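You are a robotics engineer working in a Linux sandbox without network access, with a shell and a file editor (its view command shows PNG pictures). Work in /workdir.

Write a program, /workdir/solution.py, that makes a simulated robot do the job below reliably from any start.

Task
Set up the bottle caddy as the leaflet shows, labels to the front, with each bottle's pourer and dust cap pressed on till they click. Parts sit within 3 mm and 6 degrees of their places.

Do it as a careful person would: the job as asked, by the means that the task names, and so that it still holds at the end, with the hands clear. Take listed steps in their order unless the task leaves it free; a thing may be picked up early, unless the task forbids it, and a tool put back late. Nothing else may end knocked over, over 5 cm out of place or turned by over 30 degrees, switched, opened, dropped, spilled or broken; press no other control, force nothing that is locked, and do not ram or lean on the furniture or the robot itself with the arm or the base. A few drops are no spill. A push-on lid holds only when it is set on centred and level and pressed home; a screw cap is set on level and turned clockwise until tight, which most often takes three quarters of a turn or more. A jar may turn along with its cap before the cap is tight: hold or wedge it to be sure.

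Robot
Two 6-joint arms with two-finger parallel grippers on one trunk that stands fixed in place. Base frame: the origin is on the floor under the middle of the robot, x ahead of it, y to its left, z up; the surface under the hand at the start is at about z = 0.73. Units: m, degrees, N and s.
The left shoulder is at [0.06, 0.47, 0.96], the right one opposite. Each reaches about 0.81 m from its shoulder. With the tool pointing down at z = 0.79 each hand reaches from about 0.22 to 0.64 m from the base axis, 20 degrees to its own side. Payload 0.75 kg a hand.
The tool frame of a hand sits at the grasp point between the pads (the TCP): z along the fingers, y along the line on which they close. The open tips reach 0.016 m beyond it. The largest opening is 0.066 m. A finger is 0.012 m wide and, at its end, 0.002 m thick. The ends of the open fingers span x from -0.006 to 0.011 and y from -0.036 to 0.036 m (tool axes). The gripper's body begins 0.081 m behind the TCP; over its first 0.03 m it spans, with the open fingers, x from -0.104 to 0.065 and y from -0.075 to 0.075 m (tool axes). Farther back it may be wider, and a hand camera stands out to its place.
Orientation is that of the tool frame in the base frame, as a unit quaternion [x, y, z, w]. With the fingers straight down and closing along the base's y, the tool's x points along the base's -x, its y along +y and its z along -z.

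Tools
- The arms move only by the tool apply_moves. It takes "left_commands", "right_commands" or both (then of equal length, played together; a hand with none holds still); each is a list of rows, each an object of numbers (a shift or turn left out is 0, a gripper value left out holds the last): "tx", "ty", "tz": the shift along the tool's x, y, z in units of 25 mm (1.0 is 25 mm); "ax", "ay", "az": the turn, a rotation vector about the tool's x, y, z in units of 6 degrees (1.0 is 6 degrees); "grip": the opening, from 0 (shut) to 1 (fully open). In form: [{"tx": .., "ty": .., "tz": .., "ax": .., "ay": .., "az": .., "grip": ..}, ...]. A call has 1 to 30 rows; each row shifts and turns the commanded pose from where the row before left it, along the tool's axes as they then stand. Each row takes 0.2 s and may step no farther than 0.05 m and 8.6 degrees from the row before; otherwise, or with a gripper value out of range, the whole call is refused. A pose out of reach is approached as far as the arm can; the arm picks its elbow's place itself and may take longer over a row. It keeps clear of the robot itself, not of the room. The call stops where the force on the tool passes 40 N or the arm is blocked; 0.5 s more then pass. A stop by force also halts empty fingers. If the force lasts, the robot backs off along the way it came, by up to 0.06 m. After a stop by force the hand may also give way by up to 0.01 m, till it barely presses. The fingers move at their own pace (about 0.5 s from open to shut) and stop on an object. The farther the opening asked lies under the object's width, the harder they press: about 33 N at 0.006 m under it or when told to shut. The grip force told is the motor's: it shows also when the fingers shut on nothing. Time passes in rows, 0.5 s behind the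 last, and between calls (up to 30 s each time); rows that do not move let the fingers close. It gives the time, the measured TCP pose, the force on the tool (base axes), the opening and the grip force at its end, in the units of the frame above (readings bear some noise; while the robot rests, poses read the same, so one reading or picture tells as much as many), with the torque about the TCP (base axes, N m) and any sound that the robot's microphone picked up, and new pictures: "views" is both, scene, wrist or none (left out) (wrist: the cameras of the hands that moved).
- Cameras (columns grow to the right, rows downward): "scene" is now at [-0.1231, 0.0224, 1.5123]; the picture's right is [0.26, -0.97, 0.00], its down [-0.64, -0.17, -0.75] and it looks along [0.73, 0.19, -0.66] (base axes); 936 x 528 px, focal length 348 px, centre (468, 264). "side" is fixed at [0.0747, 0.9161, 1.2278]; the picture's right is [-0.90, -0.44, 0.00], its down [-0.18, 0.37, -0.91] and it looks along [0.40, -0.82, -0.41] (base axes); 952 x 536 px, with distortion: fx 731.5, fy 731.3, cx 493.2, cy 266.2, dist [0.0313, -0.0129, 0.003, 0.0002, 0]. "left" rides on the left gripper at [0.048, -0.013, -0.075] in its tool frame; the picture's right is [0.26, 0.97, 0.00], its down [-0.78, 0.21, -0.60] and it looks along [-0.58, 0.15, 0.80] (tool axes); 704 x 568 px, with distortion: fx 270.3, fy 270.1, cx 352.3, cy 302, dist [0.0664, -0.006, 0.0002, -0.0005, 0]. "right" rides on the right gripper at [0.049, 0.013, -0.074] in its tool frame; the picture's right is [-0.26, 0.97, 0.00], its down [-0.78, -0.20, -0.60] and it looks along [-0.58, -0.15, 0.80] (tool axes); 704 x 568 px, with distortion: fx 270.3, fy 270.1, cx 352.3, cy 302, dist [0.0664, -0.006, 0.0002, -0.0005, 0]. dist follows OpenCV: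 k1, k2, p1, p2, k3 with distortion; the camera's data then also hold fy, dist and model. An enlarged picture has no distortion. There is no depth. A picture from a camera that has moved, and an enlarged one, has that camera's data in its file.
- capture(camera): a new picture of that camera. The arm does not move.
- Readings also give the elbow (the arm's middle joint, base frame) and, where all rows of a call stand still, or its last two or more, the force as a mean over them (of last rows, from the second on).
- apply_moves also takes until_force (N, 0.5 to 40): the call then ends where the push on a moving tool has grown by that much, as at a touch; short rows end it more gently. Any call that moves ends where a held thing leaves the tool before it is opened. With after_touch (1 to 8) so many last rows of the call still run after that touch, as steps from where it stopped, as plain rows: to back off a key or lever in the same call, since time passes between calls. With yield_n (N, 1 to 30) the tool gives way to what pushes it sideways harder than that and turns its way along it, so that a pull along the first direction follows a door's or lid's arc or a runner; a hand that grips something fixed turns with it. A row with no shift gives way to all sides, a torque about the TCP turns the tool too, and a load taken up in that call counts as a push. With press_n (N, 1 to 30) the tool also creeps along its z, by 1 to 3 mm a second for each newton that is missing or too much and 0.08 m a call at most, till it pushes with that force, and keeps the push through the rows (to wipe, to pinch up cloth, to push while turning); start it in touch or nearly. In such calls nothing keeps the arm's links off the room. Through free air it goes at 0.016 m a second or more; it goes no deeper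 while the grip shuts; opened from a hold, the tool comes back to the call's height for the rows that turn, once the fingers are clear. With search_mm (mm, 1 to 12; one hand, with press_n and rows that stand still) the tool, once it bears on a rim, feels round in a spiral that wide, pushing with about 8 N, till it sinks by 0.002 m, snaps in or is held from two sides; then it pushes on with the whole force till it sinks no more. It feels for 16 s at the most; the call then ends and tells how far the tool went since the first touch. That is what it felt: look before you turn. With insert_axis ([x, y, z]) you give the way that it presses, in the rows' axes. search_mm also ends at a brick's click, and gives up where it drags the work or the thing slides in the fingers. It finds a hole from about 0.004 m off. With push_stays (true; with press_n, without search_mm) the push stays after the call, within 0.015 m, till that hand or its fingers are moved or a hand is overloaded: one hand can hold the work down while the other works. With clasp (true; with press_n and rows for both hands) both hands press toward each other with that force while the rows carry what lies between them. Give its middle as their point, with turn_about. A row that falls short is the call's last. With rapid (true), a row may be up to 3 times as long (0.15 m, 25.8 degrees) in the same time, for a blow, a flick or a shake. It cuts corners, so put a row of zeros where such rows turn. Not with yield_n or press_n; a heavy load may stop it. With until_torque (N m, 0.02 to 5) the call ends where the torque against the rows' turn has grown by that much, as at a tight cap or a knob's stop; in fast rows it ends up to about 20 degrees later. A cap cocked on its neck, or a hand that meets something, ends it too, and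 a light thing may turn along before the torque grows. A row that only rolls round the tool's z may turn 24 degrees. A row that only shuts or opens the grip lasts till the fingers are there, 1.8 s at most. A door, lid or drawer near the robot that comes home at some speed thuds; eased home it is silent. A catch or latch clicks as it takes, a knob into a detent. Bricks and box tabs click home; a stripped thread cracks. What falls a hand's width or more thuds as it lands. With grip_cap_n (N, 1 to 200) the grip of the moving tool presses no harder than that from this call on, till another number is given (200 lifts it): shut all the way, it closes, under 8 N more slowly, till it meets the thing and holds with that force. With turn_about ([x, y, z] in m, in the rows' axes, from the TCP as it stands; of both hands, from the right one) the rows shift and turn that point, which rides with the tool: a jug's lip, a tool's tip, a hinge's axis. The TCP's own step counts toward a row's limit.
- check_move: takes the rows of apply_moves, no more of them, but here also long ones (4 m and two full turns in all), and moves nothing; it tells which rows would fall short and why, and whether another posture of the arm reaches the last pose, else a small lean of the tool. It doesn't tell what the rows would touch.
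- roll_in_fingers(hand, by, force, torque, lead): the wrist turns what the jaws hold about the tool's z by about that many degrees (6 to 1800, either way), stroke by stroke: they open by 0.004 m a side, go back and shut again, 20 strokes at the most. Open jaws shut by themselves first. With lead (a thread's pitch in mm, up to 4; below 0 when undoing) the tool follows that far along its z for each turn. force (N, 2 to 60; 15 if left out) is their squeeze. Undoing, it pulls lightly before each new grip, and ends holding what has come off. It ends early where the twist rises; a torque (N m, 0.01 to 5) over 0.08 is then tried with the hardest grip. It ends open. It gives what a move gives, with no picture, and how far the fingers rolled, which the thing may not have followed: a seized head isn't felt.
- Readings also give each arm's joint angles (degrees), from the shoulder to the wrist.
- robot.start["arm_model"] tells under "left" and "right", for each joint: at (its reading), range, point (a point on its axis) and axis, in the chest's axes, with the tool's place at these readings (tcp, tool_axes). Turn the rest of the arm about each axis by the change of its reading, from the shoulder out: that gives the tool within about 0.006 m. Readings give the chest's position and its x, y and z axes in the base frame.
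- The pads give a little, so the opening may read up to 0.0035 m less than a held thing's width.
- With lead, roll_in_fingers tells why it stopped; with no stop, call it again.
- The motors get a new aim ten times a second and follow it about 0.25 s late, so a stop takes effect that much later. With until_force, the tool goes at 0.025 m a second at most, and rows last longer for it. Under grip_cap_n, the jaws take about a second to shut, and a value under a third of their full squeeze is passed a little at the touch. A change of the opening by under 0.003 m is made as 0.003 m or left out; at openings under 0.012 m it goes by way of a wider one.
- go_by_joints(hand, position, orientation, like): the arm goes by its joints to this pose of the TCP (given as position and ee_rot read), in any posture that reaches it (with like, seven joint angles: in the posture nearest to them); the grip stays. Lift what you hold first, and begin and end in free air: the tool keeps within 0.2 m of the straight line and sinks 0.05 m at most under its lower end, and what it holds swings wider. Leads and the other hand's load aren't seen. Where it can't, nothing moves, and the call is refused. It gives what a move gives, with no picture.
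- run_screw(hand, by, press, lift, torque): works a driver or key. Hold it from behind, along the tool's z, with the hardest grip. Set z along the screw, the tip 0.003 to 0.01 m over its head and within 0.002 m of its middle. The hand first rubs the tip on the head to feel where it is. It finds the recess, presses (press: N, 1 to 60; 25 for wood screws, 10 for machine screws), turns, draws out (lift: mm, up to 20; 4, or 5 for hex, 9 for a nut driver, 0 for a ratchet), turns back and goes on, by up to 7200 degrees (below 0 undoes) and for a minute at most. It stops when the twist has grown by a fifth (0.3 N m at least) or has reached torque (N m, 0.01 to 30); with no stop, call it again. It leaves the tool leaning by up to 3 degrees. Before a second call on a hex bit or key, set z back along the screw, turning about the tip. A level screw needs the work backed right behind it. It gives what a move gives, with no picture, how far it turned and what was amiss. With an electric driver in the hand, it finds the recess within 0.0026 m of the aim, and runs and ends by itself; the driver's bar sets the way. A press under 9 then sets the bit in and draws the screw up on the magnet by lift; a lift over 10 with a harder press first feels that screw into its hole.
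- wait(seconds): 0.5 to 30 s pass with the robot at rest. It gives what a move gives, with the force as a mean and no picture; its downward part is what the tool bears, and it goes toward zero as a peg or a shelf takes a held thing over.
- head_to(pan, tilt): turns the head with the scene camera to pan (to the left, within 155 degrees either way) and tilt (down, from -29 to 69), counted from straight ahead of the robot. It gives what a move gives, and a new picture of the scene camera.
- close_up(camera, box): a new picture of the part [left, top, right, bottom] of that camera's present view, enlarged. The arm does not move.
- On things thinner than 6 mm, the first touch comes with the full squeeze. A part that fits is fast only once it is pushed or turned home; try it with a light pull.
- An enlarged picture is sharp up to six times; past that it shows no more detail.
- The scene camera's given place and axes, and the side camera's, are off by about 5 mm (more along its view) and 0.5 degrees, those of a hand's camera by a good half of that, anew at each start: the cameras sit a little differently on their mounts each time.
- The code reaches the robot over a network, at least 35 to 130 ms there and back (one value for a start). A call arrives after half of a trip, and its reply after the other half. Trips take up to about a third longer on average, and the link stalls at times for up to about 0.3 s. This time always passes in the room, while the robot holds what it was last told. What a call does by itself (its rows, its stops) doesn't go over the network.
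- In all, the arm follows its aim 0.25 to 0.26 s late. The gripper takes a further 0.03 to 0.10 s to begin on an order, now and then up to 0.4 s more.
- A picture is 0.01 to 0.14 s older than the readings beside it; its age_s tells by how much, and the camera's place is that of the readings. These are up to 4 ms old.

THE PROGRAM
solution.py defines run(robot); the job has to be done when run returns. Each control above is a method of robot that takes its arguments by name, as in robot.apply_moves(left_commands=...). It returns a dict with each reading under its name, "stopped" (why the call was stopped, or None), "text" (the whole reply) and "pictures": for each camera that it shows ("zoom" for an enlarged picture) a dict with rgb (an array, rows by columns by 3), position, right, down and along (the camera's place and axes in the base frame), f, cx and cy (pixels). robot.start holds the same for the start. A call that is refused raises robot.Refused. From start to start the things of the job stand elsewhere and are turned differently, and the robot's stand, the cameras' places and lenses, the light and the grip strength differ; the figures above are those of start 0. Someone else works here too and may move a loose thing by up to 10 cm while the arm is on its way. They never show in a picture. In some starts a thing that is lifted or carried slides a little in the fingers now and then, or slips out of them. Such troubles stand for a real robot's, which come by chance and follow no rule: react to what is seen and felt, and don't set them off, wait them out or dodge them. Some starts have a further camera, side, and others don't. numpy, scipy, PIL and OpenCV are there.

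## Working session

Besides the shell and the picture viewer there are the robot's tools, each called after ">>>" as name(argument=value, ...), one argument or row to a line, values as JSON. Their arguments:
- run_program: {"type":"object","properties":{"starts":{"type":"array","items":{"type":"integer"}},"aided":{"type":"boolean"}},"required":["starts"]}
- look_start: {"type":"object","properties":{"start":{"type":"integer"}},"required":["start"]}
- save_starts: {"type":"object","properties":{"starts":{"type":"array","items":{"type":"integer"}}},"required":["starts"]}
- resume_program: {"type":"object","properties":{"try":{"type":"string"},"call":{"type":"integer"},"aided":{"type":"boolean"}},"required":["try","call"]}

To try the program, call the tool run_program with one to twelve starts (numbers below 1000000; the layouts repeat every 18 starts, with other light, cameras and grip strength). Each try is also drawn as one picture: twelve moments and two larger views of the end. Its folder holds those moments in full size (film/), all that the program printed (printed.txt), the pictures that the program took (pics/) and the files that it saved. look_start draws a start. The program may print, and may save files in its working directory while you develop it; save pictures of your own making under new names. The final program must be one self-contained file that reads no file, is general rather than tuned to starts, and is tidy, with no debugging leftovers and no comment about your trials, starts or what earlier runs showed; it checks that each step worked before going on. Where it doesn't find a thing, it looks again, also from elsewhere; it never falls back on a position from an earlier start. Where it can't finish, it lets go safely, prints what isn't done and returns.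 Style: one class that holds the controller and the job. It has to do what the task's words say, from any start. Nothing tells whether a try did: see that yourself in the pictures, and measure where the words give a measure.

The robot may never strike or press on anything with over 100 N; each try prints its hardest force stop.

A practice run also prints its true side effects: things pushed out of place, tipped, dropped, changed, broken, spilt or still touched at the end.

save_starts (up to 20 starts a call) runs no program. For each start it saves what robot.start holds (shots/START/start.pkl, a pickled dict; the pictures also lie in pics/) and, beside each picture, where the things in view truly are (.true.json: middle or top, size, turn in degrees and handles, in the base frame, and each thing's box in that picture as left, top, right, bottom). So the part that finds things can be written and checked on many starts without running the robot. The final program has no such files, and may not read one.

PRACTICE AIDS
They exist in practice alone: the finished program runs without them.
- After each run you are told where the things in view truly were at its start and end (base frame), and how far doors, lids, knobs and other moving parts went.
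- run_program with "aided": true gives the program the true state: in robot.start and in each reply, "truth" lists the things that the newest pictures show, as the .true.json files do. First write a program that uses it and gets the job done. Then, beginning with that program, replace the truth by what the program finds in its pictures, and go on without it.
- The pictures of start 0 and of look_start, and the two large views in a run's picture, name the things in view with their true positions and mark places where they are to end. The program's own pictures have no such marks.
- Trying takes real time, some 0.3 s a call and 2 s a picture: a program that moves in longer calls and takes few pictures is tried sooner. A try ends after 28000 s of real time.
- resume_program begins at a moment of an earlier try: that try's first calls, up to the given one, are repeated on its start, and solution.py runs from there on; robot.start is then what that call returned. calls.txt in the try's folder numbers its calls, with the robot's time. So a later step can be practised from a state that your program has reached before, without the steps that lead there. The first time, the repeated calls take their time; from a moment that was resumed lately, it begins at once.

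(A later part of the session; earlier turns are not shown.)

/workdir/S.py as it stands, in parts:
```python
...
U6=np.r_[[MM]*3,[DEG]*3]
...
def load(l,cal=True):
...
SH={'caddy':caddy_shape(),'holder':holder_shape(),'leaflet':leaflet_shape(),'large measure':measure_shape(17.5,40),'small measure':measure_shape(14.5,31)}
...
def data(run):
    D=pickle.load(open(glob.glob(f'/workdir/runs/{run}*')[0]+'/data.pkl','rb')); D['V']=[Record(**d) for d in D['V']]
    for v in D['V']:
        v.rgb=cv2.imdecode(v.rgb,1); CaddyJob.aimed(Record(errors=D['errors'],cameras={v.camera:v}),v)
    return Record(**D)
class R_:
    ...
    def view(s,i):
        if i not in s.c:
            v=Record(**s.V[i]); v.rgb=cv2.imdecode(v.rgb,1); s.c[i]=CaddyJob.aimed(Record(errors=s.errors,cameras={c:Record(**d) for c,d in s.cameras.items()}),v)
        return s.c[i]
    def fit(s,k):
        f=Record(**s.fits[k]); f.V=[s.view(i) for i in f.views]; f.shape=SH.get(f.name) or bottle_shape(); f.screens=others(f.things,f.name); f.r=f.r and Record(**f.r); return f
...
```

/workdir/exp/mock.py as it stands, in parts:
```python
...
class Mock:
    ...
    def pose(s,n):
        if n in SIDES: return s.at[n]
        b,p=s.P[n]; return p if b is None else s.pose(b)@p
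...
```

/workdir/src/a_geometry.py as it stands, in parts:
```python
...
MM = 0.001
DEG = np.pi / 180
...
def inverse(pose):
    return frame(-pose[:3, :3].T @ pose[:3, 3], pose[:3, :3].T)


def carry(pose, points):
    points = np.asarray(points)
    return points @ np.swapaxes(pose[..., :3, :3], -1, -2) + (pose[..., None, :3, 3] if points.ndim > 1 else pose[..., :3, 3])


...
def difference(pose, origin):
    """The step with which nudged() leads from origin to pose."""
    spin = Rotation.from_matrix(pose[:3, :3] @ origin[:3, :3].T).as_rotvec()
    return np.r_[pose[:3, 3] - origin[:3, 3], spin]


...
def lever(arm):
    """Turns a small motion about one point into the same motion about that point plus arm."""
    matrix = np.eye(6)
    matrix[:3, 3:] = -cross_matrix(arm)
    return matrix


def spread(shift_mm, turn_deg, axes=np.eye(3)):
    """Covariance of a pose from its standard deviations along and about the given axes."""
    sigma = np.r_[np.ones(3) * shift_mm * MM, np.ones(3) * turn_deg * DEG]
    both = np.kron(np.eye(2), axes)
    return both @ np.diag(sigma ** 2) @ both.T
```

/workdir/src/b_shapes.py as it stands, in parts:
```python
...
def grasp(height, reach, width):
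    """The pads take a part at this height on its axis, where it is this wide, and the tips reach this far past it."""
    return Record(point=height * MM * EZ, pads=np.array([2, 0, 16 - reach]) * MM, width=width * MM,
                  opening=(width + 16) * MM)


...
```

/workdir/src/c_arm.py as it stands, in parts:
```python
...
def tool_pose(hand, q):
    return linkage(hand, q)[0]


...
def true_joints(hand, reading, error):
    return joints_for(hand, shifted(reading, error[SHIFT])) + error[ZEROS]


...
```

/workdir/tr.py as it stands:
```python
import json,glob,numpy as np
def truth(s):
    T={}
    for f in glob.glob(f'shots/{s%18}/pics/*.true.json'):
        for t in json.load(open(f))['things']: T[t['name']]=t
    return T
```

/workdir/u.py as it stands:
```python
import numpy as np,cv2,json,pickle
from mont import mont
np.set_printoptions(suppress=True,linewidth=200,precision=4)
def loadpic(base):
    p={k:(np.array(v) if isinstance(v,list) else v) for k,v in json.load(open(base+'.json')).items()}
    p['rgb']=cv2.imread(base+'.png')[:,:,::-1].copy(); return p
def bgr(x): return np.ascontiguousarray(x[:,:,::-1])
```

```bash
cd /workdir && for r in runs/015_*; do echo == $r; grep -B1 SETBACK $r/log.txt | grep -v '^--' | grep -v SETBACK | cut -c1-170; done; echo; grep -h "survey" runs/015_*/log.txt | awk '{print $5,$6}' | sed 's/\[.*//' | sort | uniq -c
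```

```text
== runs/015_start108
 115   308  fit#185 pick green bottle [-1.1 0.1 -0.1 0.0 0.0 1.4] m 0.41 t 0.69 s 1.00 true-fit [-2.2 -2.0 -0.7] yaw -3 tilt 0
 126   323  fit#206 pick green bottle [-2.6 0.2 -0.3 -0.0 -0.0 0.7] m 0.40 t 0.74 s 1.00 true-fit [-2.5 -2.1 0.1] yaw -1 tilt 0
 192   416  fit#250 line_up caddy [-0.1 -0.0 0.0 0.0 -0.0 -0.0] m 0.41 t 0.97 s 0.78 true-fit [-1.1 0.3 0.1] yaw 1 tilt 0
 223   462  fit#274 inspect caddy [-0.0 0.3 -0.0 0.0 -0.0 0.0] m 0.42 t 0.98 s 0.80 true-fit [-2.1 -1.3 0.6] yaw 0 tilt 0
 234   479  fit#294 pick green bottle [-1.4 0.5 -0.6 -0.0 -0.0 1.3] m 0.42 t 0.76 s 1.00 true-fit [-3.6 -2.3 0.6] yaw -2 tilt 0
 723  1142  fit#542 pick small measure [-0.0 -0.4 0.0 -0.0 -0.0 -0.0] m 0.01 t 0.03 s 1.00 true-fit [-16.7 61.0 -0.9] yaw -0 tilt 0
== runs/015_start109
 633  1030  fit#426 pick small measure [3.1 -3.2 0.0 0.0 0.0 -0.9] m 0.02 t 0.02 s 1.00 true-fit [-81.0 -13.5 -0.8] yaw -0 tilt 0
 735  1177  fit#484 line_up caddy [-0.7 -0.7 0.5 -0.0 -0.0 0.0] m 0.38 t 0.96 s 0.58 true-fit [2.3 1.4 0.8] yaw 0 tilt 0
== runs/015_start111
== runs/015_start112
 750  1221  fit#495 pick large measure [-0.6 -0.4 -0.2 0.0 -0.0 2.0] m 0.78 t 0.45 s 1.00 true-fit [-2.5 1.1 1.4] yaw 0 tilt 0
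 781  1276  fit#558 pick large measure [0.2 -0.2 -0.4 0.0 -0.0 -1.0] m 0.82 t 0.48 s 1.00 true-fit [-2.1 0.6 1.1] yaw -0 tilt 0
 792  1294  fit#575 pick large measure [0.9 -0.9 -0.6 0.0 -0.0 0.8] m 0.73 t 0.29 s 1.00 true-fit [-2.6 1.1 1.2] yaw -0 tilt 0
 803  1311  fit#592 pick large measure [0.4 -0.5 -0.3 0.0 -0.0 1.1] m 0.81 t 0.45 s 1.00 true-fit [-2.3 1.1 1.2] yaw -0 tilt 0
 841  1363  fit#614 inspect large measure [0.5 0.7 -0.2 -0.0 -0.0 0.0] m 0.84 t 0.27 s 0.95 true-fit [-1.8 0.4 0.1] yaw 0 tilt 0
== runs/015_start113
 248   503  fit#253 line_up caddy [0.0 0.0 -0.3 -0.0 -0.0 -0.1] m 0.36 t 0.98 s 0.73 true-fit [-3.2 -2.8 0.6] yaw 0 tilt 0
 260   528  fit#276 line_up caddy [-0.1 -0.3 -0.6 -0.0 -0.0 0.0] m 0.41 t 0.98 s 0.70 true-fit [-3.3 -2.4 0.4] yaw 0 tilt 0
 505   891  fit#430 pick green cap [-0.1 -0.1 -0.0 0.0 0.0 0.0] m 0.00 t 0.03 s 1.00 true-fit [5.4 -68.1 0.6] yaw -0 tilt 0
== runs/015_start116
 344   782  fit#725 set_down green bottle [0.9 -2.6 -0.2 0.0 -0.0 -11.8] m 0.41 t 0.87 s 1.00 true-fit [1.1 -1.4 0.2] yaw 68 tilt 0
 795  1478  fit#1086 pick red cap [0.5 0.4 0.1 -0.0 -0.0 0.0] m 0.01 t 0.02 s 1.00 true-fit [60.2 -74.7 -0.1] yaw -0 tilt 0
== runs/015_start119
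== runs/015_start121
 658  1095  fit#416 pick large measure [0.1 -0.5 -0.5 0.0 -0.0 -1.2] m 0.77 t 0.46 s 1.00 true-fit [-1.2 -3.6 0.3] yaw -0 tilt 0

      1 green bottle
      1 large measure
      7 yellow bottle
```

```bash
cd /workdir && cat > exp/st.py <<'E'
# distribution of match / tint by kind and purpose, split by whether truth agrees
from S import *
import sys,collections
A=collections.defaultdict(list)
for r in sorted(sum((glob.glob(f'runs/{p}_*') for p in sys.argv[1:]),[])):
    if not glob.glob(r+'/data.pkl'): continue
    for f in pickle.load(open(r+'/data.pkl','rb'))['fits']:
        if not f['r'] or not f['truth'] or f['r']['sight']<.3 or f['why']=='level' or f['name']=='leaflet': continue
        sh=SH[f['name']]; d=np.linalg.norm(np.array(f['truth']['centre'])-carry(f['r']['pose'],sh.middle))
        if f['call']-f['truth']['call']>3 and f['why']!='find': continue
        w=f['why'] if f['why'] in('survey','find','check_hold') else 'confirm'
        if d<7*MM or d>14*MM: A[sh.kind,w,'ok' if d<7*MM else 'FALSE'].append((f['r']['match'],f['r']['tint']))
for k in sorted(A):
    a=np.array(A[k]); p=[0,3,50] if k[2]=='ok' else [50,95,100]
    print('%-8s %-10s %-5s %4d'%(*k,len(a)),'m',np.percentile(a[:,0],p).round(2),'t',np.percentile(a[:,1],p).round(2),*(['worst',a[np.argsort(-a[:,0]*np.minimum(a[:,1],.5))[:3]].round(2).tolist()] if k[2]!='ok' else []))
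E
./py exp/st.py 015; grep -h "survey" runs/015_*/log.txt | cut -c1-150
```

```text
bottle   check_hold ok      66 m [0.36 0.39 0.58] t [0.44 0.44 0.67]
bottle   confirm    ok     115 m [0.4  0.42 0.6 ] t [0.38 0.47 0.66]
bottle   find       ok      37 m [0.44 0.45 0.55] t [0.44 0.45 0.69]
bottle   survey     ok     439 m [0.4  0.44 0.65] t [0.38 0.38 0.59]
caddy    confirm    ok      84 m [0.36 0.41 0.64] t [0.89 0.9  0.97]
caddy    find       ok      77 m [0.28 0.47 0.56] t [0.83 0.84 0.96]
caddy    survey     ok     147 m [0.71 0.73 0.77] t [0.91 0.94 0.98]
cap      check_hold ok      78 m [0.2  0.37 0.75] t [0.67 0.75 0.95]
cap      confirm    FALSE    2 m [0.01 0.01 0.01] t [0.03 0.03 0.03] worst [[0.01, 0.02], [0.0, 0.03]]
cap      confirm    ok      83 m [0.43 0.47 0.74] t [0.85 0.87 0.96]
cap      find       ok     263 m [0.16 0.23 0.57] t [0.5  0.5  0.99]
cap      survey     ok     426 m [0.43 0.55 0.81] t [0.89 0.96 0.98]
holder   find       ok      24 m [0.72 0.73 0.81] t [0.79 0.79 0.92]
measure  check_hold ok      52 m [0.42 0.54 0.76] t [0.12 0.17 0.79]
measure  confirm    FALSE    2 m [0.02 0.02 0.02] t [0.02 0.03 0.03] worst [[0.01, 0.03], [0.02, 0.02]]
measure  confirm    ok      53 m [0.51 0.58 0.77] t [0.27 0.38 0.9 ]
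measure  find       FALSE   36 m [0.36 0.74 0.75] t [0.87 0.97 0.98] worst [[0.75, 0.88], [0.75, 0.88], [0.74, 0.92]]
measure  find       ok      80 m [0.49 0.52 0.65] t [0.77 0.84 0.96]
measure  survey     ok     294 m [0.5  0.56 0.72] t [0.74 0.74 0.97]
pourer   check_hold ok      74 m [0.49 0.5  0.69] t [0.69 0.72 0.81]
pourer   confirm    ok     124 m [0.4  0.51 0.72] t [0.78 0.82 0.87]
pourer   find       ok      76 m [0.42 0.48 0.58] t [0.82 0.83 0.88]
pourer   survey     ok     435 m [0.43 0.52 0.71] t [0.79 0.83 0.89]
 371   667 fit#364 survey yellow bottle [1.4 1.0 0.1 -0.0 -0.0 -1.1] m 0.41 t 0.71 s 0.45 true-fit [-4.0 -0.7 0.7] yaw 1 tilt 0
 422   736 fit#389 survey yellow bottle [1.4 1.1 0.1 -0.0 -0.0 -1.1] m 0.41 t 0.71 s 0.45 true-fit [-4.0 -0.7 0.7] yaw 1 tilt 0
 481   812 fit#409 survey yellow bottle [1.3 1.1 0.1 -0.0 -0.0 -0.5] m 0.42 t 0.71 s 0.45 true-fit [-3.9 -0.7 0.7] yaw 1 tilt 0
 516   859 fit#425 survey green bottle [0.3 -0.0 -0.1 0.0 0.0 3.7] m 0.40 t 0.70 s 0.55 true-fit [-1.9 -2.6 1.3] yaw -4 tilt 0
 559   915 fit#448 survey yellow bottle [1.3 1.2 0.1 -0.0 -0.0 -1.2] m 0.41 t 0.70 s 0.46 true-fit [-3.9 -0.8 0.7] yaw 1 tilt 0
 595   969 fit#472 survey yellow bottle [1.3 1.2 0.1 -0.0 -0.0 -1.0] m 0.40 t 0.71 s 0.46 true-fit [-3.9 -0.8 0.7] yaw 1 tilt 0
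 638  1028 fit#493 survey yellow bottle [1.3 1.1 0.1 -0.0 -0.0 -0.7] m 0.41 t 0.71 s 0.46 true-fit [-3.9 -0.7 0.7] yaw 1 tilt 0
 682  1085 fit#513 survey yellow bottle [1.3 1.1 0.1 -0.0 -0.0 -1.5] m 0.41 t 0.70 s 0.47 true-fit [-3.9 -0.8 0.7] yaw 2 tilt 0
 140   328 fit#153 survey large measure [0.1 -0.5 -0.0 -0.0 -0.0 0.0] m 0.50 t 0.98 s 1.00 true-fit [-1.2 -3.4 1.0] yaw -0 tilt 0
```

```bash
cd /workdir && cat > exp/h1.py <<'E'
from S import *
import sys
for r in sorted(sum((glob.glob(f'runs/{p}*') for p in sys.argv[1:]),[])):
    F=pickle.load(open(r+'/data.pkl','rb'))['fits']; g={}
    for k,f in enumerate(F):
        if f['why']=='check_hold' and f['r']: g.setdefault(f['call'],[]).append((k,f))
    for c,fs in g.items():
        (k,a),(_,b)=fs[:2]; d=difference(b['r']['pose'],b['expected'])/U6; t=a['truth'] or dict(tilt=-1)
        if b['r']['match']-a['r']['match']>.06 or a['r']['match']<.42: print(r[-3:],c,f'#{k}',a['name'],'firm %.2f wide %.2f'%(a['r']['match'],b['r']['match']),d.round(1),'tilt true %.1f exp %.1f'%(t['tilt'],np.arccos(a['expected'][2,2])/DEG))
E
./py exp/h1.py 015; grep -c wiggle runs/015_*/log.txt; grep -h ">>" runs/015_*/log.txt | sed 's/.*>>//' | sort | uniq -c
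```

```text
108 262 #316 green bottle firm 0.46 wide 0.57 [-0.3 -0.8 -2.4  0.7  0.1 -1.9] tilt true 1.0 exp 0.2
108 312 #336 yellow pourer firm 0.66 wide 0.82 [ 0.2 -0.3  1.6 -0.2 -0.   0.2] tilt true 1.0 exp 0.2
108 386 #374 red pourer firm 0.49 wide 0.74 [-0.5 -0.6  2.5  2.3 -2.3 -0.1] tilt true 0.0 exp 0.2
108 389 #377 red pourer firm 0.50 wide 0.74 [-0.5 -0.9  2.6  1.9 -1.7 -0.1] tilt true 3.0 exp 3.1
108 503 #419 yellow cap firm 0.77 wide 0.87 [ 0.1 -0.1 -0.4  1.3 -1.3 -0.1] tilt true 0.0 exp 0.2
108 532 #438 yellow cap firm 0.61 wide 0.73 [-0.  -0.1  1.5 -0.6 -0.7  0. ] tilt true 0.0 exp 0.3
108 574 #459 red cap firm 0.56 wide 0.74 [ 0.5 -0.3 -0.7 -5.3 -5.4 -0.2] tilt true 91.0 exp 90.3
108 577 #461 red cap firm 0.55 wide 0.72 [ 0.4 -0.3 -1.2 -6.1 -6.3 -0.2] tilt true 98.0 exp 97.9
108 612 #483 red cap firm 0.76 wide 0.86 [ 1.6  2.  -0.2  1.8 -1.2 -0. ] tilt true 1.0 exp 0.3
108 746 #560 small measure firm 0.62 wide 0.70 [ 0.2  0.1  1.3  0.1 -0.2  0. ] tilt true 0.0 exp 0.2
109 119 #169 yellow bottle firm 0.58 wide 0.68 [ 0.9 -1.4 -0.3 -1.5 -1.3 -1.1] tilt true 1.0 exp 0.1
109 257 #229 green pourer firm 0.64 wide 0.71 [ 0.  -0.7  0.8 -1.3  0.3  0.4] tilt true 0.0 exp 0.3
109 286 #247 green pourer firm 0.59 wide 0.69 [-0.6  0.3  1.7  0.2  0.5 -0. ] tilt true 0.0 exp 0.6
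109 333 #267 red pourer firm 0.58 wide 0.71 [-0.5 -0.3  1.3  0.3  0.5  0.1] tilt true 0.0 exp 0.0
109 374 #287 yellow pourer firm 0.64 wide 0.87 [-0.3 -0.3  1.8  0.1  0.   0.1] tilt true 0.0 exp 0.5
109 449 #325 green cap firm 0.36 wide 0.89 [-0.3 -0.5  2.   0.4 -0.2  0. ] tilt true 0.0 exp 0.4
109 526 #363 red cap firm 0.40 wide 0.58 [ 0.6 -1.  -0.2 -3.2 -3.2 -0.1] tilt true 89.0 exp 89.6
109 604 #407 yellow cap firm 0.40 wide 0.85 [ 1.7  1.4  0.7  0.3 -0.5  0.1] tilt true 1.0 exp 0.3
109 747 #503 large measure firm 0.55 wide 0.77 [ 0.   0.9 -1.6  2.8 -0.7 -0. ] tilt true 3.0 exp 0.2
111 195 #197 green bottle firm 0.63 wide 0.69 [0.2 0.1 0.5 0.2 0.3 0.4] tilt true 0.0 exp 0.2
111 307 #255 red pourer firm 0.79 wide 0.87 [-0.6 -0.7  1.3 -0.2  0.   0. ] tilt true 0.0 exp 0.4
111 372 #293 yellow pourer firm 0.73 wide 0.92 [ 0.2  0.   1.1 -0.3  0.3  0. ] tilt true 0.0 exp 0.4
111 617 #413 large measure firm 0.76 wide 0.84 [-0.4 -0.9 -0.2 -0.5  0.2  0. ] tilt true 0.0 exp 0.2
112 126 #167 large measure firm 0.56 wide 0.72 [ 0.2  1.1  1.  -0.7 -0.4 -0.1] tilt true 1.0 exp 0.3
112 356 #283 red pourer firm 0.53 wide 0.70 [-0.3 -1.1  1.3  1.3 -0.7  0.1] tilt true 0.0 exp 0.3
112 426 #321 yellow pourer firm 0.68 wide 0.76 [-0.8  0.3  0.9  0.  -1.1  0.2] tilt true 1.0 exp 0.2
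112 577 #400 red cap firm 0.64 wide 0.73 [ 0.3  0.1  0.5 -1.2 -2.   0. ] tilt true 0.0 exp 0.4
112 619 #420 yellow cap firm 0.37 wide 0.88 [ 0.3 -0.1  1.6  0.5 -1.9 -0. ] tilt true 1.0 exp 0.5
112 721 #476 small measure firm 0.71 wide 0.86 [ 1.4 -2.4 -2.4 -1.  -0.7  0. ] tilt true 0.0 exp 0.2
112 824 #610 large measure firm 0.74 wide 0.83 [ 0.2  0.  -0.5 -0.3 -0.1  0. ] tilt true 0.0 exp 0.3
113 157 #211 yellow bottle firm 0.54 wide 0.63 [-0.3  0.2  2.2 -0.1 -0.2 -0.9] tilt true 0.0 exp 0.1
113 248 #251 green bottle firm 0.40 wide 0.54 [ 2.1  1.2  0.6  0.1 -0.5 -1.1] tilt true 0.0 exp 0.3
113 260 #272 green bottle firm 0.45 wide 0.54 [ 0.8  0.1  0.8 -0.2  0.  -0.9] tilt true 1.0 exp 0.3
113 484 #413 green cap firm 0.49 wide 0.93 [ 0.3  0.6  1.2  0.6 -0.3 -0.1] tilt true 1.0 exp 0.4
113 525 #466 green cap firm 0.49 wide 0.61 [-0.7  0.4  1.  -1.2 -1.5  0. ] tilt true 0.0 exp 0.1
113 742 #564 large measure firm 0.69 wide 0.75 [-0.1 -0.1 -0.1  0.5 -0.  -0. ] tilt true 0.0 exp 0.2
116 149 #325 yellow bottle firm 0.64 wide 0.70 [-0.1 -0.6 -1.6 -0.3  1.  -0.8] tilt true 0.0 exp 0.2
116 332 #723 green bottle firm 0.36 wide 0.39 [ 2.6  1.1 -0.2  0.5 -1.3 -2.7] tilt true 0.0 exp 0.1
116 429 #915 green bottle firm 0.54 wide 0.68 [ 0.1 -0.2  0.4  0.4  0.5  0. ] tilt true 0.0 exp 0.3
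116 476 #935 green pourer firm 0.68 wide 0.74 [-0.1 -0.7  0.4 -1.2  0.3  0.1] tilt true 0.0 exp 0.2
116 729 #1049 green cap firm 0.81 wide 0.90 [ 0.1 -0.1  0.8  0.4 -0.2 -0. ] tilt true 0.0 exp 0.2
116 763 #1067 green cap firm 0.81 wide 0.90 [ 0.2 -0.1  0.7 -0.9 -0.9 -0.1] tilt true 0.0 exp 0.2
116 922 #1162 small measure firm 0.42 wide 0.77 [-1.  -0.4 -1.4 -0.2  0.4  0. ] tilt true 0.0 exp 0.4
119 245 #206 green pourer firm 0.61 wide 0.69 [ 0.4 -0.3 -0.1 -1.3  0.3  0.2] tilt true 0.0 exp 0.3
119 332 #244 red pourer firm 0.70 wide 0.84 [ 0.1 -0.3  1.3 -0.3 -0.   0. ] tilt true 0.0 exp 0.2
119 422 #282 yellow pourer firm 0.59 wide 0.70 [-1.3 -0.   0.4  0.3  1.2 -0.1] tilt true 0.0 exp 0.3
119 475 #302 green cap firm 0.20 wide 0.73 [ 0.4 -0.3  2.4  0.9 -2.9  0.1] tilt true 1.0 exp 0.3
119 548 #340 red cap firm 0.58 wide 0.93 [ 0.1 -0.1  1.2  0.2 -0.3 -0. ] tilt true 0.0 exp 0.2
119 673 #398 small measure firm 0.60 wide 0.83 [-0.9  1.9  0.1  1.   0.5 -0. ] tilt true 0.0 exp 0.2
119 745 #436 large measure firm 0.76 wide 0.83 [ 0.  -0.2  0.1  0.1  0.2  0. ] tilt true 0.0 exp 0.2
119 782 #454 large measure firm 0.73 wide 0.91 [ 0.1 -0.2 -0.6 -1.3  0.6  0.1] tilt true 1.0 exp 0.5
121 222 #200 red bottle firm 0.55 wide 0.66 [ 0.3 -0.2 -0.7 -0.3 -0.3 -0.5] tilt true 1.0 exp 0.2
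121 308 #240 green pourer firm 0.69 wide 0.77 [-0.4 -0.6  1.4 -1.1  0.6  0.2] tilt true 0.0 exp 0.1
121 379 #278 red pourer firm 0.57 wide 0.78 [-0.2 -0.5  2.3  0.1  0.  -0.1] tilt true 1.0 exp 0.6
121 420 #298 yellow pourer firm 0.64 wide 0.72 [-0.9 -0.7  1.6  0.9 -0.8 -0.2] tilt true 1.0 exp 0.2
121 462 #318 green cap firm 0.84 wide 0.93 [-0.3 -0.4  1.2 -0.1  0.   0. ] tilt true 0.0 exp 0.4
121 623 #397 small measure firm 0.69 wide 0.82 [ 0.7  1.3 -0.5  0.6 -0.4  0.1] tilt true 1.0 exp 0.5
121 684 #434 large measure firm 0.73 wide 0.89 [-0.4 -1.1  0.7  0.2 -0.1  0. ] tilt true 1.0 exp 0.4
runs/015_start108/log.txt:4
runs/015_start109/log.txt:1
runs/015_start111/log.txt:1
runs/015_start112/log.txt:3
runs/015_start113/log.txt:4
runs/015_start116/log.txt:9
runs/015_start119/log.txt:5
runs/015_start121/log.txt:1
     48  heard snap
```

```bash
cd /workdir && cat > exp/h2.py <<'E'
# slide between the reference picture and the hover picture, from the wrist camera alone
from S import *
import sys
for r in sorted(sum((glob.glob(f'runs/{p}*') for p in sys.argv[1:]),[])):
    R=R_(r[5:]); seen=set(); out=[]
    for k,f in enumerate(R.fits):
        if f['why']!='check_hold' or f['call'] in seen: continue
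        seen.add(f['call']); f=R.fit(k); v=f.V[0]; i=max(i for i in range(v.id) if R.V[i].get('ref')==f.name); w=R.view(i)
        tool=lambda v:tool_pose(v.camera,true_joints(v.camera,v.readings[v.camera],R.errors[v.camera]))
        g=inverse(tool(v))@f.expected; res=[]
        for x in(w,v):
            t=tool(x); pose=t@g; L=lever(pose[:3,3]-carry(t,f.shape.grasp.pads))
            o=fit([x],f.shape,pose,L@(spread((2,.4,2),(.4,2,.4),t[:3,:3])+spread(0,(0,0,1),pose[:3,:3]))@L.T,[])
            if o: res.append((inverse(t)@o.pose,o.match)); g=res[0][0]
        if len(res)<2: continue
        d=np.r_[(carry(res[1][0],f.shape.grasp.point)-carry(res[0][0],f.shape.grasp.point))/MM,difference(res[1][0],res[0][0])[3:]/DEG]
        if np.linalg.norm(d[:3])>.8 or abs(d[4])>1.5: print(r[-3:],f.call,f'#{k}',i,v.id,f.name,d.round(1),'m %.2f %.2f'%(res[0][1],res[1][1]),'gap %.1f %.1f'%(w.gaps[w.camera]/MM,v.gaps[v.camera]/MM))
E
./py exp/h2.py 015
```

```text
108 204 #269 87 95 yellow bottle [-0.1 -0.  -0.9  0.1 -0.3 -0.6] m 0.71 0.66 gap 26.6 26.6
108 312 #336 123 124 yellow pourer [ 0.1 -0.1 -1.   0.1  0.3 -0.1] m 0.69 0.85 gap 27.3 27.3
108 386 #374 143 144 red pourer [ 1.6  0.1 -3.2  0.2 -2.1 -0.1] m 0.44 0.73 gap 27.3 27.3
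108 389 #377 143 146 red pourer [ 1.4  0.  -3.2  0.2 -1.9 -0.1] m 0.44 0.73 gap 27.3 27.3
108 612 #483 197 198 red cap [-0.9 -0.2  0.7  0.1 -1.3 -0.1] m 0.85 0.89 gap 13.6 13.6
108 654 #503 207 208 green cap [-0.2 -0.3  0.8  0.2 -0.  -0.1] m 0.83 0.84 gap 12.9 12.9
108 746 #560 234 235 small measure [ 0.2  0.1 -0.8 -0.1 -0.5  0. ] m 0.84 0.78 gap 27.3 27.3
109 164 #189 70 71 red bottle [ 1.  -0.  -0.  -0.  -0.2  0.5] m 0.62 0.51 gap 26.1 26.1
109 209 #209 80 81 green bottle [-0.5  0.   0.7  0.   0.8 -0. ] m 0.68 0.65 gap 26.2 26.2
109 257 #229 90 91 green pourer [ 0.7 -0.1 -1.1  0.1  0.2 -0. ] m 0.58 0.69 gap 27.4 27.4
109 286 #247 100 101 green pourer [ 0.4 -0.1 -0.9  0.2 -0.7  0. ] m 0.76 0.75 gap 27.6 27.6
109 449 #325 137 138 green cap [ 0.1  0.1 -0.9 -0.  -0.6  0. ] m 0.83 0.90 gap 13.7 13.7
109 526 #363 157 158 red cap [-0.2  0.1  1.5 -0.   1.3 -0. ] m 0.85 0.75 gap 13.2 13.0
109 529 #365 157 160 red cap [-0.8  0.1  0.9  0.  -1.5  0. ] m 0.81 0.76 gap 13.2 13.0
109 560 #387 169 170 red cap [-0.5 -0.1  0.7  0.2 -0.4 -0. ] m 0.95 0.77 gap 13.7 13.7
109 604 #407 179 180 yellow cap [-1.2  0.1  0.9  0.   0.  -0.1] m 0.87 0.85 gap 13.9 13.9
109 747 #503 216 224 large measure [-2.2 -0.1  1.2  0.  -0.6  0. ] m 0.83 0.69 gap 33.1 32.9
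111 195 #197 79 80 green bottle [-0.8  0.  -0.7  0.   0.6  0.1] m 0.68 0.71 gap 26.2 26.2
111 235 #217 89 90 green pourer [ 0.8 -0.1 -0.6  0.4  0.4 -0.1] m 0.54 0.71 gap 27.2 27.5
111 372 #293 129 130 yellow pourer [ 0.8  0.1 -0.6 -0.2  0.4 -0.1] m 0.73 0.84 gap 27.5 27.5
111 434 #314 139 140 green cap [-0.3 -0.1  0.8  0.1  0.4  0.1] m 0.95 0.89 gap 14.1 14.1
111 500 #352 159 160 red cap [ 0.2 -0.   0.8 -0.   0.8  0.1] m 0.86 0.94 gap 14.1 14.1
111 540 #373 169 170 yellow cap [-1.2 -0.1  2.1  0.1 -0.4  0. ] m 0.95 0.81 gap 14.1 14.1
112 210 #205 81 82 red bottle [-0.8  0.   0.9 -0.  -0.2 -0.9] m 0.55 0.59 gap 26.0 26.0
112 356 #283 121 122 red pourer [ 0.7 -0.  -0.4  0.1 -0.7 -0.1] m 0.66 0.71 gap 27.4 27.4
112 501 #362 161 162 green cap [-0.6  0.2  1.1 -0.1  0.1  0. ] m 0.92 0.85 gap 13.7 13.7
112 721 #476 221 222 small measure [-0.7  0.   1.3 -0.1 -0.5  0. ] m 0.81 0.86 gap 27.2 27.2
113 157 #211 71 72 yellow bottle [-0.5 -0.   0.6  0.2  0.6  0.5] m 0.67 0.67 gap 26.1 26.1
113 248 #251 91 92 green bottle [-1.4  0.   2.   0.1 -0.   0.3] m 0.64 0.62 gap 26.1 26.1
113 260 #272 91 99 green bottle [-1.3  0.   1.6  0.2 -0.8 -0.6] m 0.64 0.66 gap 26.1 26.1
113 272 #295 91 106 green bottle [-0.9 -0.1  1.4  0.3 -0.9 -0.6] m 0.62 0.55 gap 26.1 26.1
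113 299 #315 115 116 green bottle [ 0.7 -0.1 -2.1 -0.1 -0.5  0.2] m 0.56 0.57 gap 27.0 27.0
113 576 #486 192 193 red cap [-0.8  0.2  1.4  0.  -0.3  0.1] m 0.89 0.90 gap 13.3 13.3
116 149 #325 74 75 yellow bottle [-0.5  0.   0.7  0.1  0.3  0.3] m 0.68 0.69 gap 26.7 26.7
116 201 #458 96 97 yellow bottle [ 0.2 -0.1 -1.4 -0.3 -0.6 -0.5] m 0.76 0.74 gap 26.7 26.7
116 332 #723 140 141 green bottle [ 0.3 -0.  -1.1 -0.   0.2  0.5] m 0.50 0.49 gap 26.4 26.4
116 633 #1011 222 223 yellow pourer [ 0.6  0.  -1.  -0.1  0.3 -0. ] m 0.65 0.78 gap 27.4 27.4
116 922 #1162 286 287 small measure [ 0.8 -0.   1.1 -0.  -0.1  0. ] m 0.84 0.83 gap 27.1 27.1
116 983 #1182 296 297 large measure [-0.9 -0.1  0.3  0.  -0.3  0. ] m 0.83 0.80 gap 33.0 33.0
119 161 #166 68 69 red bottle [-0.7  0.   1.1 -0.2  1.1  0.7] m 0.63 0.63 gap 26.2 26.2
119 245 #206 88 89 green pourer [-0.3 -0.2  0.7  0.3  0.9 -0.1] m 0.82 0.70 gap 27.5 27.5
119 332 #244 108 109 red pourer [ 0.3 -0.1 -0.8  0.1 -0.9 -0. ] m 0.72 0.87 gap 27.5 27.4
119 422 #282 128 129 yellow pourer [ 0.1 -0.1 -1.6  0.2 -0.3  0.2] m 0.60 0.73 gap 27.5 27.5
121 270 #220 98 99 green bottle [-0.7  0.   1.   0.1  1.2  0.3] m 0.72 0.79 gap 26.9 26.9
121 538 #356 168 169 red cap [-0.7 -0.   0.6 -0.   1.2 -0. ] m 0.90 0.77 gap 13.9 13.9
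121 578 #377 178 179 yellow cap [-0.4 -0.1  0.8 -0.  -0.4  0. ] m 0.95 0.89 gap 14.1 14.1
```

```bash
cd /workdir && grep -h -B1 "heard snap" runs/015_*/log.txt | grep -v "heard\|^--" | sed 's/.*push//' | awk '{printf "%s ", $1}'; echo; grep -h -A1 "heard snap" runs/015_*/log.txt | grep " at " | sed 's/.* at //' | awk 'NR%4==0'; grep -B9 -A3 wiggle runs/015_start116/log.txt | cut -c1-130 | head -70
```

```text
28.00 18.00 30.00 16.00 20.00 24.00 20.00 24.00 20.00 14.00 18.00 14.00 28.00 20.00 36.00 12.00 22.00 22.00 20.00 16.00 22.00 22.00 595 16.00 26.00 16.00 22.00 20.00 22.00 18.00 18.00 18.00 26.00 16.00 16.00 16.00 28.00 20.00 26.00 16.00 14.00 18.00 26.00 26.00 20.00 16.00 18.00 12.00 
[-0.4 -0.2 -1.2] push 18.00 F [10.6 -7.3 17.8] gap 13.60
[-0.7 0.0 -1.4] push 26.00 F [2.7 1.5 21.6] gap 27.40
[-1.1 -0.5 -4.5] push 16.00 F [-1.3 -2.0 9.5] gap 13.90
[-0.2 0.2 -1.6] push 14.00 F [2.4 -3.8 13.0] gap 13.80
[-1.2 0.2 -1.0] push 18.00 F [4.6 -3.6 19.2] gap 27.40
[-0.8 -0.6 -3.8] push 18.00 F [8.7 -9.1 20.4] gap 13.20
[0.4 0.7 -1.8] push 22.00 F [7.0 -5.7 22.6] gap 13.30
[-0.7 0.3 -2.0] push 20.00 F [-11.8 -8.0 16.9] gap 14.50
[1.2 -0.2 -3.2] push 18.00 F [-6.3 -3.5 12.7] gap 13.90
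[0.0 0.4 -2.2] push 18.00 F [-1.8 0.5 13.9] gap 13.70
[-1.2 -0.2 -4.9] push 28.00 F [10.8 7.4 24.9] gap 27.40
[0.0 0.2 -1.3] push 14.00 F [16.5 5.8 9.7] gap 14.10
 201   528  fit#460 line_up caddy [0.1 0.4 -0.2 -0.0 0.0 -0.1] m 0.73 t 0.93 s 0.92 true-fit [-0.8 -2.1 0.3] yaw -0 tilt 0
 201   528  enter right
 203   531   settle 2 [0.2 -0.9 -2.9] [0.1 0.3 -0.2] tilt 27 q3 51
 213   541   settle 10 [-0.4 -0.3 -3.6] [0.1 0.4 -0.2] tilt 27 q3 51
 214   543   enter [0.8 0.1 28.2] F [-1.5 -2.0 0.1] gap 26.70
 215   544   enter [0.2 0.2 25.5] F [-6.6 -7.2 0.2] gap 26.70
 216   545   enter [1.3 0.8 24.7] F [3.3 3.0 4.0] gap 26.70
 217   546   enter [0.5 0.2 20.5] F [3.2 1.8 3.2] gap 26.70
 218   548   enter [0.7 0.8 19.1] F [3.8 3.3 3.3] gap 26.70
 219   549   wiggle [0.7 0.3 16.8] F [-3.8 -3.7 0.5] gap 26.70
 220   551   land [0.5 0.6 3.3] F [1.8 3.6 3.5] gap 26.70
 221   552   land [0.4 0.9 1.0] F [3.9 2.6 3.7] gap 26.70
 222   553   land [0.5 1.3 -0.1] F [1.4 0.5 4.9] gap 26.70
--
 506  1063  fit#955 line_up green bottle [-0.0 0.1 0.2 -0.0 0.0 0.4] m 0.62 t 0.50 s 0.97 true-fit [-0.8 -1.1 0.1] yaw 0 tilt 0
 506  1063  enter left
 510  1069   settle 4 [-0.2 0.4 -4.0] [0.4 0.3 0.3] tilt 26 q3 56
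 514  1073   settle 4 [-0.1 0.2 -1.1] [0.2 0.5 0.3] tilt 26 q3 56
 515  1075   enter [1.1 -0.1 24.4] F [3.4 -3.2 5.9] gap 27.40
 516  1076   enter [0.2 0.8 19.9] F [3.9 -3.7 4.7] gap 27.40
 517  1077   enter [0.1 0.7 18.8] F [2.6 -2.7 5.7] gap 27.40
 518  1078   enter [0.4 0.3 16.2] F [4.4 -2.5 5.1] gap 27.40
 519  1080   enter [0.5 0.2 13.4] F [3.9 -1.6 6.1] gap 27.40
 520  1080   wiggle [0.1 0.6 10.3] F [-13.3 11.3 -0.3] gap 27.40
 521  1082   land [1.4 -0.5 5.1] F [3.0 -2.5 5.6] gap 27.40
 522  1083   land [1.6 -0.5 2.4] F [3.4 -3.4 5.2] gap 27.40
 522  1083  press left
--
 922  1654  fit#1164 line_up caddy [0.1 0.5 0.3 0.0 0.0 -0.0] m 0.71 t 0.96 s 0.61 true-fit [-0.9 -1.9 0.2] yaw -0 tilt 0
 922  1654  enter right
 931  1664   settle 9 [0.3 0.4 -1.0] [-0.2 1.0 -0.2] tilt 9 q3 59
 941  1675   settle 10 [-1.0 0.1 -1.2] [-0.3 1.2 -0.3] tilt 9 q3 59
 942  1676   enter [2.1 1.0 15.5] F [-1.1 -0.7 4.2] gap 27.10
 943  1677   enter [0.1 -0.6 10.9] F [-12.9 -8.0 2.7] gap 27.10
 944  1678   enter [-1.0 -1.3 7.1] F [-13.5 -8.7 2.7] gap 27.10
 945  1680   enter [0.2 0.7 5.9] F [-3.8 -2.4 5.2] gap 27.10
 946  1681   enter [0.1 0.8 5.2] F [-4.1 -1.2 6.9] gap 27.10
 947  1682   wiggle [0.2 0.8 5.1] F [-11.5 -6.9 9.6] gap 27.10
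 948  1683   wiggle [0.2 0.9 5.1] F [-1.6 -1.9 9.1] gap 27.10
 949  1684   wiggle [0.2 0.9 5.1] F [-11.8 -7.5 7.5] gap 27.10
 950  1685   wiggle [0.2 0.9 5.1] F [7.1 5.4 7.7] gap 27.10
 951  1686   wiggle [0.2 0.8 5.0] F [-5.3 -3.3 5.8] gap 27.10
 952  1687   wiggle [0.1 0.5 5.0] F [-15.4 -9.1 4.7] gap 27.10
 953  1688   wiggle [-0.3 -0.6 2.7] F [-12.6 -6.5 3.4] gap 27.10
 954  1689   land [0.1 -0.5 1.9] F [-4.1 -1.8 5.2] gap 27.10
 955  1690   land [-0.2 -0.6 -0.8] F [-12.3 -6.9 4.4] gap 27.10
 960  1696  fit#1165 inspect caddy [0.2 -0.0 -0.2 0.0 0.0 0.0] m 0.71 t 0.92 s 0.69 true-fit [-1.0 -1.8 0.3] yaw -0 tilt 0
```

```bash
cd /workdir && grep -B18 -A3 "push 36" runs/015_*/log.txt | cut -c14-17,26-150; grep -B11 -A2 "push 30" runs/015_start108/log.txt | cut -c1-130;  grep -B3 -A3 " 595 .*snap" runs/015_*/log.txt | cut -c14-150
```

```text
t109- 382   685   enter [0.7 0.8 12.8] F [4.9 3.4 5.7] gap 27.40
t109- 383   687   land [0.5 1.0 5.9] F [4.0 4.2 7.2] gap 27.40
t109- 384   688   land [1.7 2.3 6.2] F [2.6 2.9 8.1] gap 27.40
t109- 385   689   land [1.8 2.2 6.1] F [4.4 4.4 10.1] gap 27.40
t109- 386   690   land [2.0 2.6 6.2] F [5.7 5.0 10.5] gap 27.40
t109- 386   690  press right
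t109- 387   691   at [-0.5 -0.3 -0.3] push 12.00 F [13.7 10.8 11.8] gap 27.40
t109- 388   692   at [-2.1 -0.7 -0.9] push 14.00 F [1.2 0.5 11.8] gap 27.40
t109- 389   693   at [-1.7 -0.5 -0.8] push 16.00 F [13.6 11.6 17.3] gap 27.40
t109- 390   694   at [-0.7 0.7 -0.3] push 18.00 F [10.7 9.3 18.9] gap 27.40
t109- 391   695   at [-1.3 0.1 -0.6] push 20.00 F [-4.0 -3.6 18.8] gap 27.40
t109- 392   696   at [-0.6 -0.0 -0.5] push 22.00 F [11.4 8.6 22.6] gap 27.40
t109- 393   697   at [-0.5 0.2 -0.5] push 24.00 F [11.7 11.2 25.2] gap 27.40
t109- 394   698   at [-0.5 0.1 -0.5] push 26.00 F [11.9 10.9 26.1] gap 27.40
t109- 395   699   at [-0.9 -0.2 -0.7] push 28.00 F [-1.6 -1.4 27.0] gap 27.40
t109- 396   700   at [-0.6 -0.2 -0.6] push 30.00 F [12.9 11.8 32.1] gap 27.40
t109- 397   701   at [-0.5 0.0 -0.7] push 32.00 F [0.2 1.1 33.0] gap 27.40
t109- 398   702   at [-0.6 0.0 -0.7] push 34.00 F [-0.7 -0.8 33.4] gap 27.40
t109: 399   703   at [-0.6 -0.1 -0.7] push 36.00 F [9.2 6.2 36.9] gap 27.40
t109- 404   709  fit#290 inspect yellow bottle [0.3 0.5 -0.0 -0.0 0.0 0.2] m 0.61 t 0.56 s 0.70 true-fit [0.7 2.5 1.5] yaw 1 tilt
t109- 404   709  fit#291 inspect yellow pourer [-0.3 1.1 1.2 0.0 0.0 1.5] m 0.51 t 0.91 s 1.00 true-fit [1.0 1.3 1.3] yaw -0 tilt
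t109- 408   716 press_home yellow pourer

t111- 387   691   enter [0.2 0.3 16.2] F [1.5 1.8 5.1] gap 27.50
t111- 388   692   enter [-0.3 0.3 13.4] F [2.1 2.6 6.0] gap 27.50
t111- 389   693   wiggle [-0.3 0.6 12.6] F [-2.6 -0.6 3.3] gap 27.50
t111- 390   695   land [-0.3 0.5 5.1] F [1.1 2.9 5.4] gap 27.50
t111- 391   696   land [-0.0 0.4 2.8] F [0.2 -0.6 5.3] gap 27.50
t111- 391   696  press right
t111- 392   697   at [-0.4 0.0 -0.4] push 12.00 F [10.4 13.3 9.5] gap 27.50
t111- 393   698   at [-0.4 -0.4 -0.7] push 14.00 F [9.7 14.6 12.2] gap 27.50
t111- 394   699   at [-0.4 -0.4 -0.8] push 16.00 F [6.4 9.8 12.9] gap 27.50
t111- 395   700   at [-0.4 -0.4 -0.8] push 18.00 F [2.0 2.9 14.7] gap 27.50
t111- 396   701   at [-0.3 -0.4 -0.8] push 20.00 F [0.2 1.9 16.2] gap 27.50
t111- 397   702   at [-0.3 -0.4 -0.9] push 22.00 F [-3.0 -6.7 17.2] gap 27.50
t111- 398   703   at [-0.3 -0.5 -0.9] push 24.00 F [8.6 11.8 22.2] gap 27.50
t111- 399   704   at [-0.3 -0.4 -0.9] push 26.00 F [7.1 10.9 24.3] gap 27.50
t111- 400   705   at [-0.1 -0.4 -1.0] push 28.00 F [-0.1 -1.5 25.7] gap 27.20
t111- 401   706   at [-0.1 -0.4 -1.0] push 30.00 F [-3.1 -4.8 26.5] gap 27.50
t111- 402   707   at [-0.0 -0.4 -1.1] push 32.00 F [7.7 12.3 31.5] gap 27.20
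t111- 403   708   at [0.0 -0.4 -1.1] push 34.00 F [7.3 8.8 33.4] gap 27.20
t111: 404   709   at [0.0 -0.4 -1.0] push 36.00 F [-0.9 -1.7 32.9] gap 27.20
t111- 405   710   >> heard snap
t111- 405   710   at [-0.7 -0.7 -2.5] push 38.00 F [-6.1 -9.4 28.6] gap 27.50
t111- 410   716  fit#296 inspect yellow bottle [-0.7 0.2 -0.3 -0.0 0.0 0.0] m 0.78 t 0.48 s 0.72 true-fit [-6.0 0.8 1.0] yaw -0 t

t116- 565  1151   enter [1.5 -0.1 18.4] F [-0.8 -1.0 4.0] gap 27.40
t116- 566  1152   enter [0.0 0.1 14.3] F [-2.3 -1.5 3.2] gap 27.40
t116- 567  1153   enter [0.2 0.3 12.8] F [3.8 2.5 5.9] gap 27.40
t116- 568  1155   enter [-0.0 0.3 10.2] F [3.5 3.8 5.3] gap 27.40
t116- 569  1156   land [0.7 0.7 3.0] F [2.5 2.8 6.5] gap 27.40
t116- 569  1156  press right
t116- 570  1157   at [-0.7 -0.6 -0.2] push 12.00 F [-9.3 -10.0 6.8] gap 27.40
t116- 571  1158   at [-0.3 -0.3 -0.3] push 14.00 F [5.3 7.0 12.3] gap 27.40
t116- 572  1159   at [-0.3 -0.2 -0.5] push 16.00 F [-10.4 -10.8 11.1] gap 27.40
t116- 573  1160   at [-0.2 -0.1 -0.7] push 18.00 F [-3.5 -3.7 16.9] gap 27.40
t116- 574  1162   at [-0.1 -0.2 -0.9] push 20.00 F [-5.6 -4.5 17.2] gap 27.40
t116- 575  1163   at [-0.1 -0.4 -0.8] push 22.00 F [-1.3 -1.0 19.3] gap 27.40
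t116- 576  1164   at [0.0 -0.1 -0.9] push 24.00 F [-0.7 -1.4 20.8] gap 27.40
t116- 577  1165   at [-0.1 -0.1 -1.0] push 26.00 F [-1.7 -0.5 21.9] gap 27.40
t116- 578  1166   at [-0.1 -0.1 -1.1] push 28.00 F [0.8 0.7 25.2] gap 27.40
t116- 579  1167   at [-0.1 -0.1 -1.1] push 30.00 F [-1.0 1.1 26.4] gap 27.40
t116- 580  1168   at [-0.1 -0.1 -1.2] push 32.00 F [-1.7 -0.4 27.4] gap 27.40
t116- 581  1169   at [-0.1 -0.1 -1.2] push 34.00 F [4.9 4.4 28.6] gap 27.40
t116: 582  1170   at [-0.1 -0.1 -1.2] push 36.00 F [1.8 3.5 30.7] gap 27.40
t116- 583  1171   at [0.1 -0.6 -1.5] push 38.00 F [0.2 1.9 32.6] gap 27.40
t116- 588  1177  fit#976 inspect red bottle [0.2 -0.2 0.0 -0.0 0.0 -0.4] m 0.69 t 0.63 s 0.73 true-fit [-1.1 -1.4 0.4] yaw -0 til
t116- 588  1177  fit#977 inspect red pourer [0.5 -0.2 0.8 -0.0 -0.0 0.3] m 0.81 t 0.89 s 1.00 true-fit [-0.7 -1.2 0.5] yaw -0 til

t116- 650  1277   enter [-0.1 1.7 18.9] F [-0.5 -1.1 5.2] gap 27.40
t116- 651  1278   enter [-0.1 -0.2 14.9] F [4.8 2.7 5.0] gap 27.40
t116- 652  1279   enter [0.5 0.0 13.0] F [3.0 2.3 6.3] gap 27.40
t116- 653  1280   enter [-0.1 -0.0 9.5] F [4.9 3.5 6.2] gap 27.40
t116- 654  1282   land [0.3 1.0 2.7] F [6.9 3.9 7.7] gap 27.40
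t116- 654  1282  press right
t116- 655  1283   at [0.2 -0.2 -0.3] push 12.00 F [-15.8 -9.0 7.1] gap 27.40
t116- 656  1284   at [0.3 -0.0 -0.4] push 14.00 F [-17.9 -10.8 9.7] gap 27.40
t116- 657  1285   at [0.2 0.1 -0.5] push 16.00 F [2.0 0.1 14.2] gap 27.40
t116- 658  1286   at [0.3 -0.1 -0.6] push 18.00 F [-4.6 -3.4 15.0] gap 27.40
t116- 659  1287   at [0.2 -0.2 -0.8] push 20.00 F [-2.6 -2.0 15.7] gap 27.40
t116- 660  1288   at [0.1 -0.2 -0.8] push 22.00 F [-2.7 -1.7 17.3] gap 27.40
t116- 661  1289   at [0.1 -0.2 -0.9] push 24.00 F [5.1 3.3 20.3] gap 27.40
t116- 662  1290   at [-0.4 -0.2 -1.2] push 26.00 F [4.0 3.0 22.1] gap 27.40
t116- 663  1291   at [-0.4 -0.2 -1.2] push 28.00 F [-3.4 -1.6 23.0] gap 27.40
t116- 664  1292   at [-0.4 -0.2 -1.3] push 30.00 F [7.9 5.0 26.3] gap 27.10
t116- 665  1293   at [-0.4 -0.2 -1.3] push 32.00 F [5.9 3.6 28.6] gap 27.10
t116- 666  1294   at [-0.4 -0.2 -1.4] push 34.00 F [6.3 2.6 30.0] gap 27.10
t116: 667  1295   at [-0.4 -0.2 -1.4] push 36.00 F [7.0 3.7 31.0] gap 27.10
t116- 668  1296   at [-0.4 -0.3 -1.5] push 38.00 F [-4.5 -3.2 31.3] gap 27.40
t116- 673  1302  fit#1014 inspect yellow bottle [-0.3 0.5 -0.1 -0.0 0.0 0.5] m 0.74 t 0.43 s 0.72 true-fit [-0.6 -0.8 0.6] yaw 0 
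t116- 673  1302  fit#1015 inspect yellow pourer [0.1 0.3 0.9 -0.0 0.0 -0.3] m 0.76 t 0.90 s 1.00 true-fit [-0.7 -1.1 0.6] yaw 0 t
 352   647  press left
 353   648   at [-1.0 0.7 -0.5] push 12.00 F [15.1 -10.7 12.7] gap 27.30
 354   649   at [-0.9 0.6 -0.6] push 14.00 F [12.9 -9.0 16.1] gap 27.30
 355   650   at [-0.9 0.6 -0.6] push 16.00 F [9.0 -7.2 16.3] gap 27.30
 356   651   at [-0.9 0.6 -0.6] push 18.00 F [11.8 -8.7 18.5] gap 27.30
 357   652   at [-0.9 0.7 -0.7] push 20.00 F [4.9 -1.9 19.1] gap 27.30
 358   652   at [-0.8 0.6 -0.6] push 22.00 F [8.4 -5.7 22.4] gap 27.30
 359   654   at [-0.8 0.7 -0.7] push 24.00 F [-7.0 6.5 20.3] gap 27.30
 360   654   at [-0.8 0.7 -0.7] push 26.00 F [-2.6 3.7 23.8] gap 27.30
 361   655   at [-0.7 0.6 -0.7] push 28.00 F [-1.5 2.1 25.1] gap 27.30
 362   656   >> heard snap
 362   656   at [0.4 -0.5 -1.8] push 30.00 F [-4.6 5.9 22.7] gap 27.30
 367   662  fit#357 inspect yellow bottle [0.4 -0.6 -0.2 -0.0 -0.0 0.9] m 0.56 t 0.76 s 0.48 true-fit [-2.6 0.3 0.8] yaw 0 tilt 0
 367   662  fit#358 inspect yellow pourer [-1.4 0.4 0.6 0.0 -0.0 0.7] m 0.67 t 0.94 s 1.00 true-fit [-1.2 -0.1 0.2] yaw -0 tilt 0
--
 461   788   land [0.4 0.5 1.7] F [2.0 1.6 5.9] gap 27.30
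 461   788  press right
 462   789   at [-0.0 -0.3 -1.1] push 12.00 F [7.0 10.4 13.1] gap 27.30
 463   790   at [0.0 -0.4 -1.1] push 14.00 F [3.6 4.3 11.7] gap 27.30
 464   791   at [-0.1 -0.6 -1.3] push 16.00 F [-0.6 -1.4 13.3] gap 27.30
 465   792   at [-0.2 -0.7 -1.4] push 18.00 F [1.8 2.7 15.1] gap 27.30
 466   793   at [-0.1 -0.7 -1.4] push 20.00 F [2.3 3.6 18.5] gap 27.30
 467   794   at [0.1 -0.5 -1.5] push 22.00 F [8.7 10.8 23.0] gap 27.30
 468   795   at [0.1 -0.5 -1.5] push 24.00 F [2.8 2.3 22.7] gap 27.30
 469   796   at [-0.2 -0.7 -2.0] push 26.00 F [-1.3 -1.4 21.0] gap 27.60
 470   797   at [-0.0 -0.9 -2.6] push 28.00 F [5.5 8.1 27.0] gap 27.30
 471   798   at [-0.2 -0.7 -3.3] push 30.00 F [0.8 1.0 24.1] gap 27.60
 472   799   >> heard snap
 472   799   at [-0.4 -1.2 -4.5] push 32.00 F [4.3 5.7 26.1] gap 27.60
```

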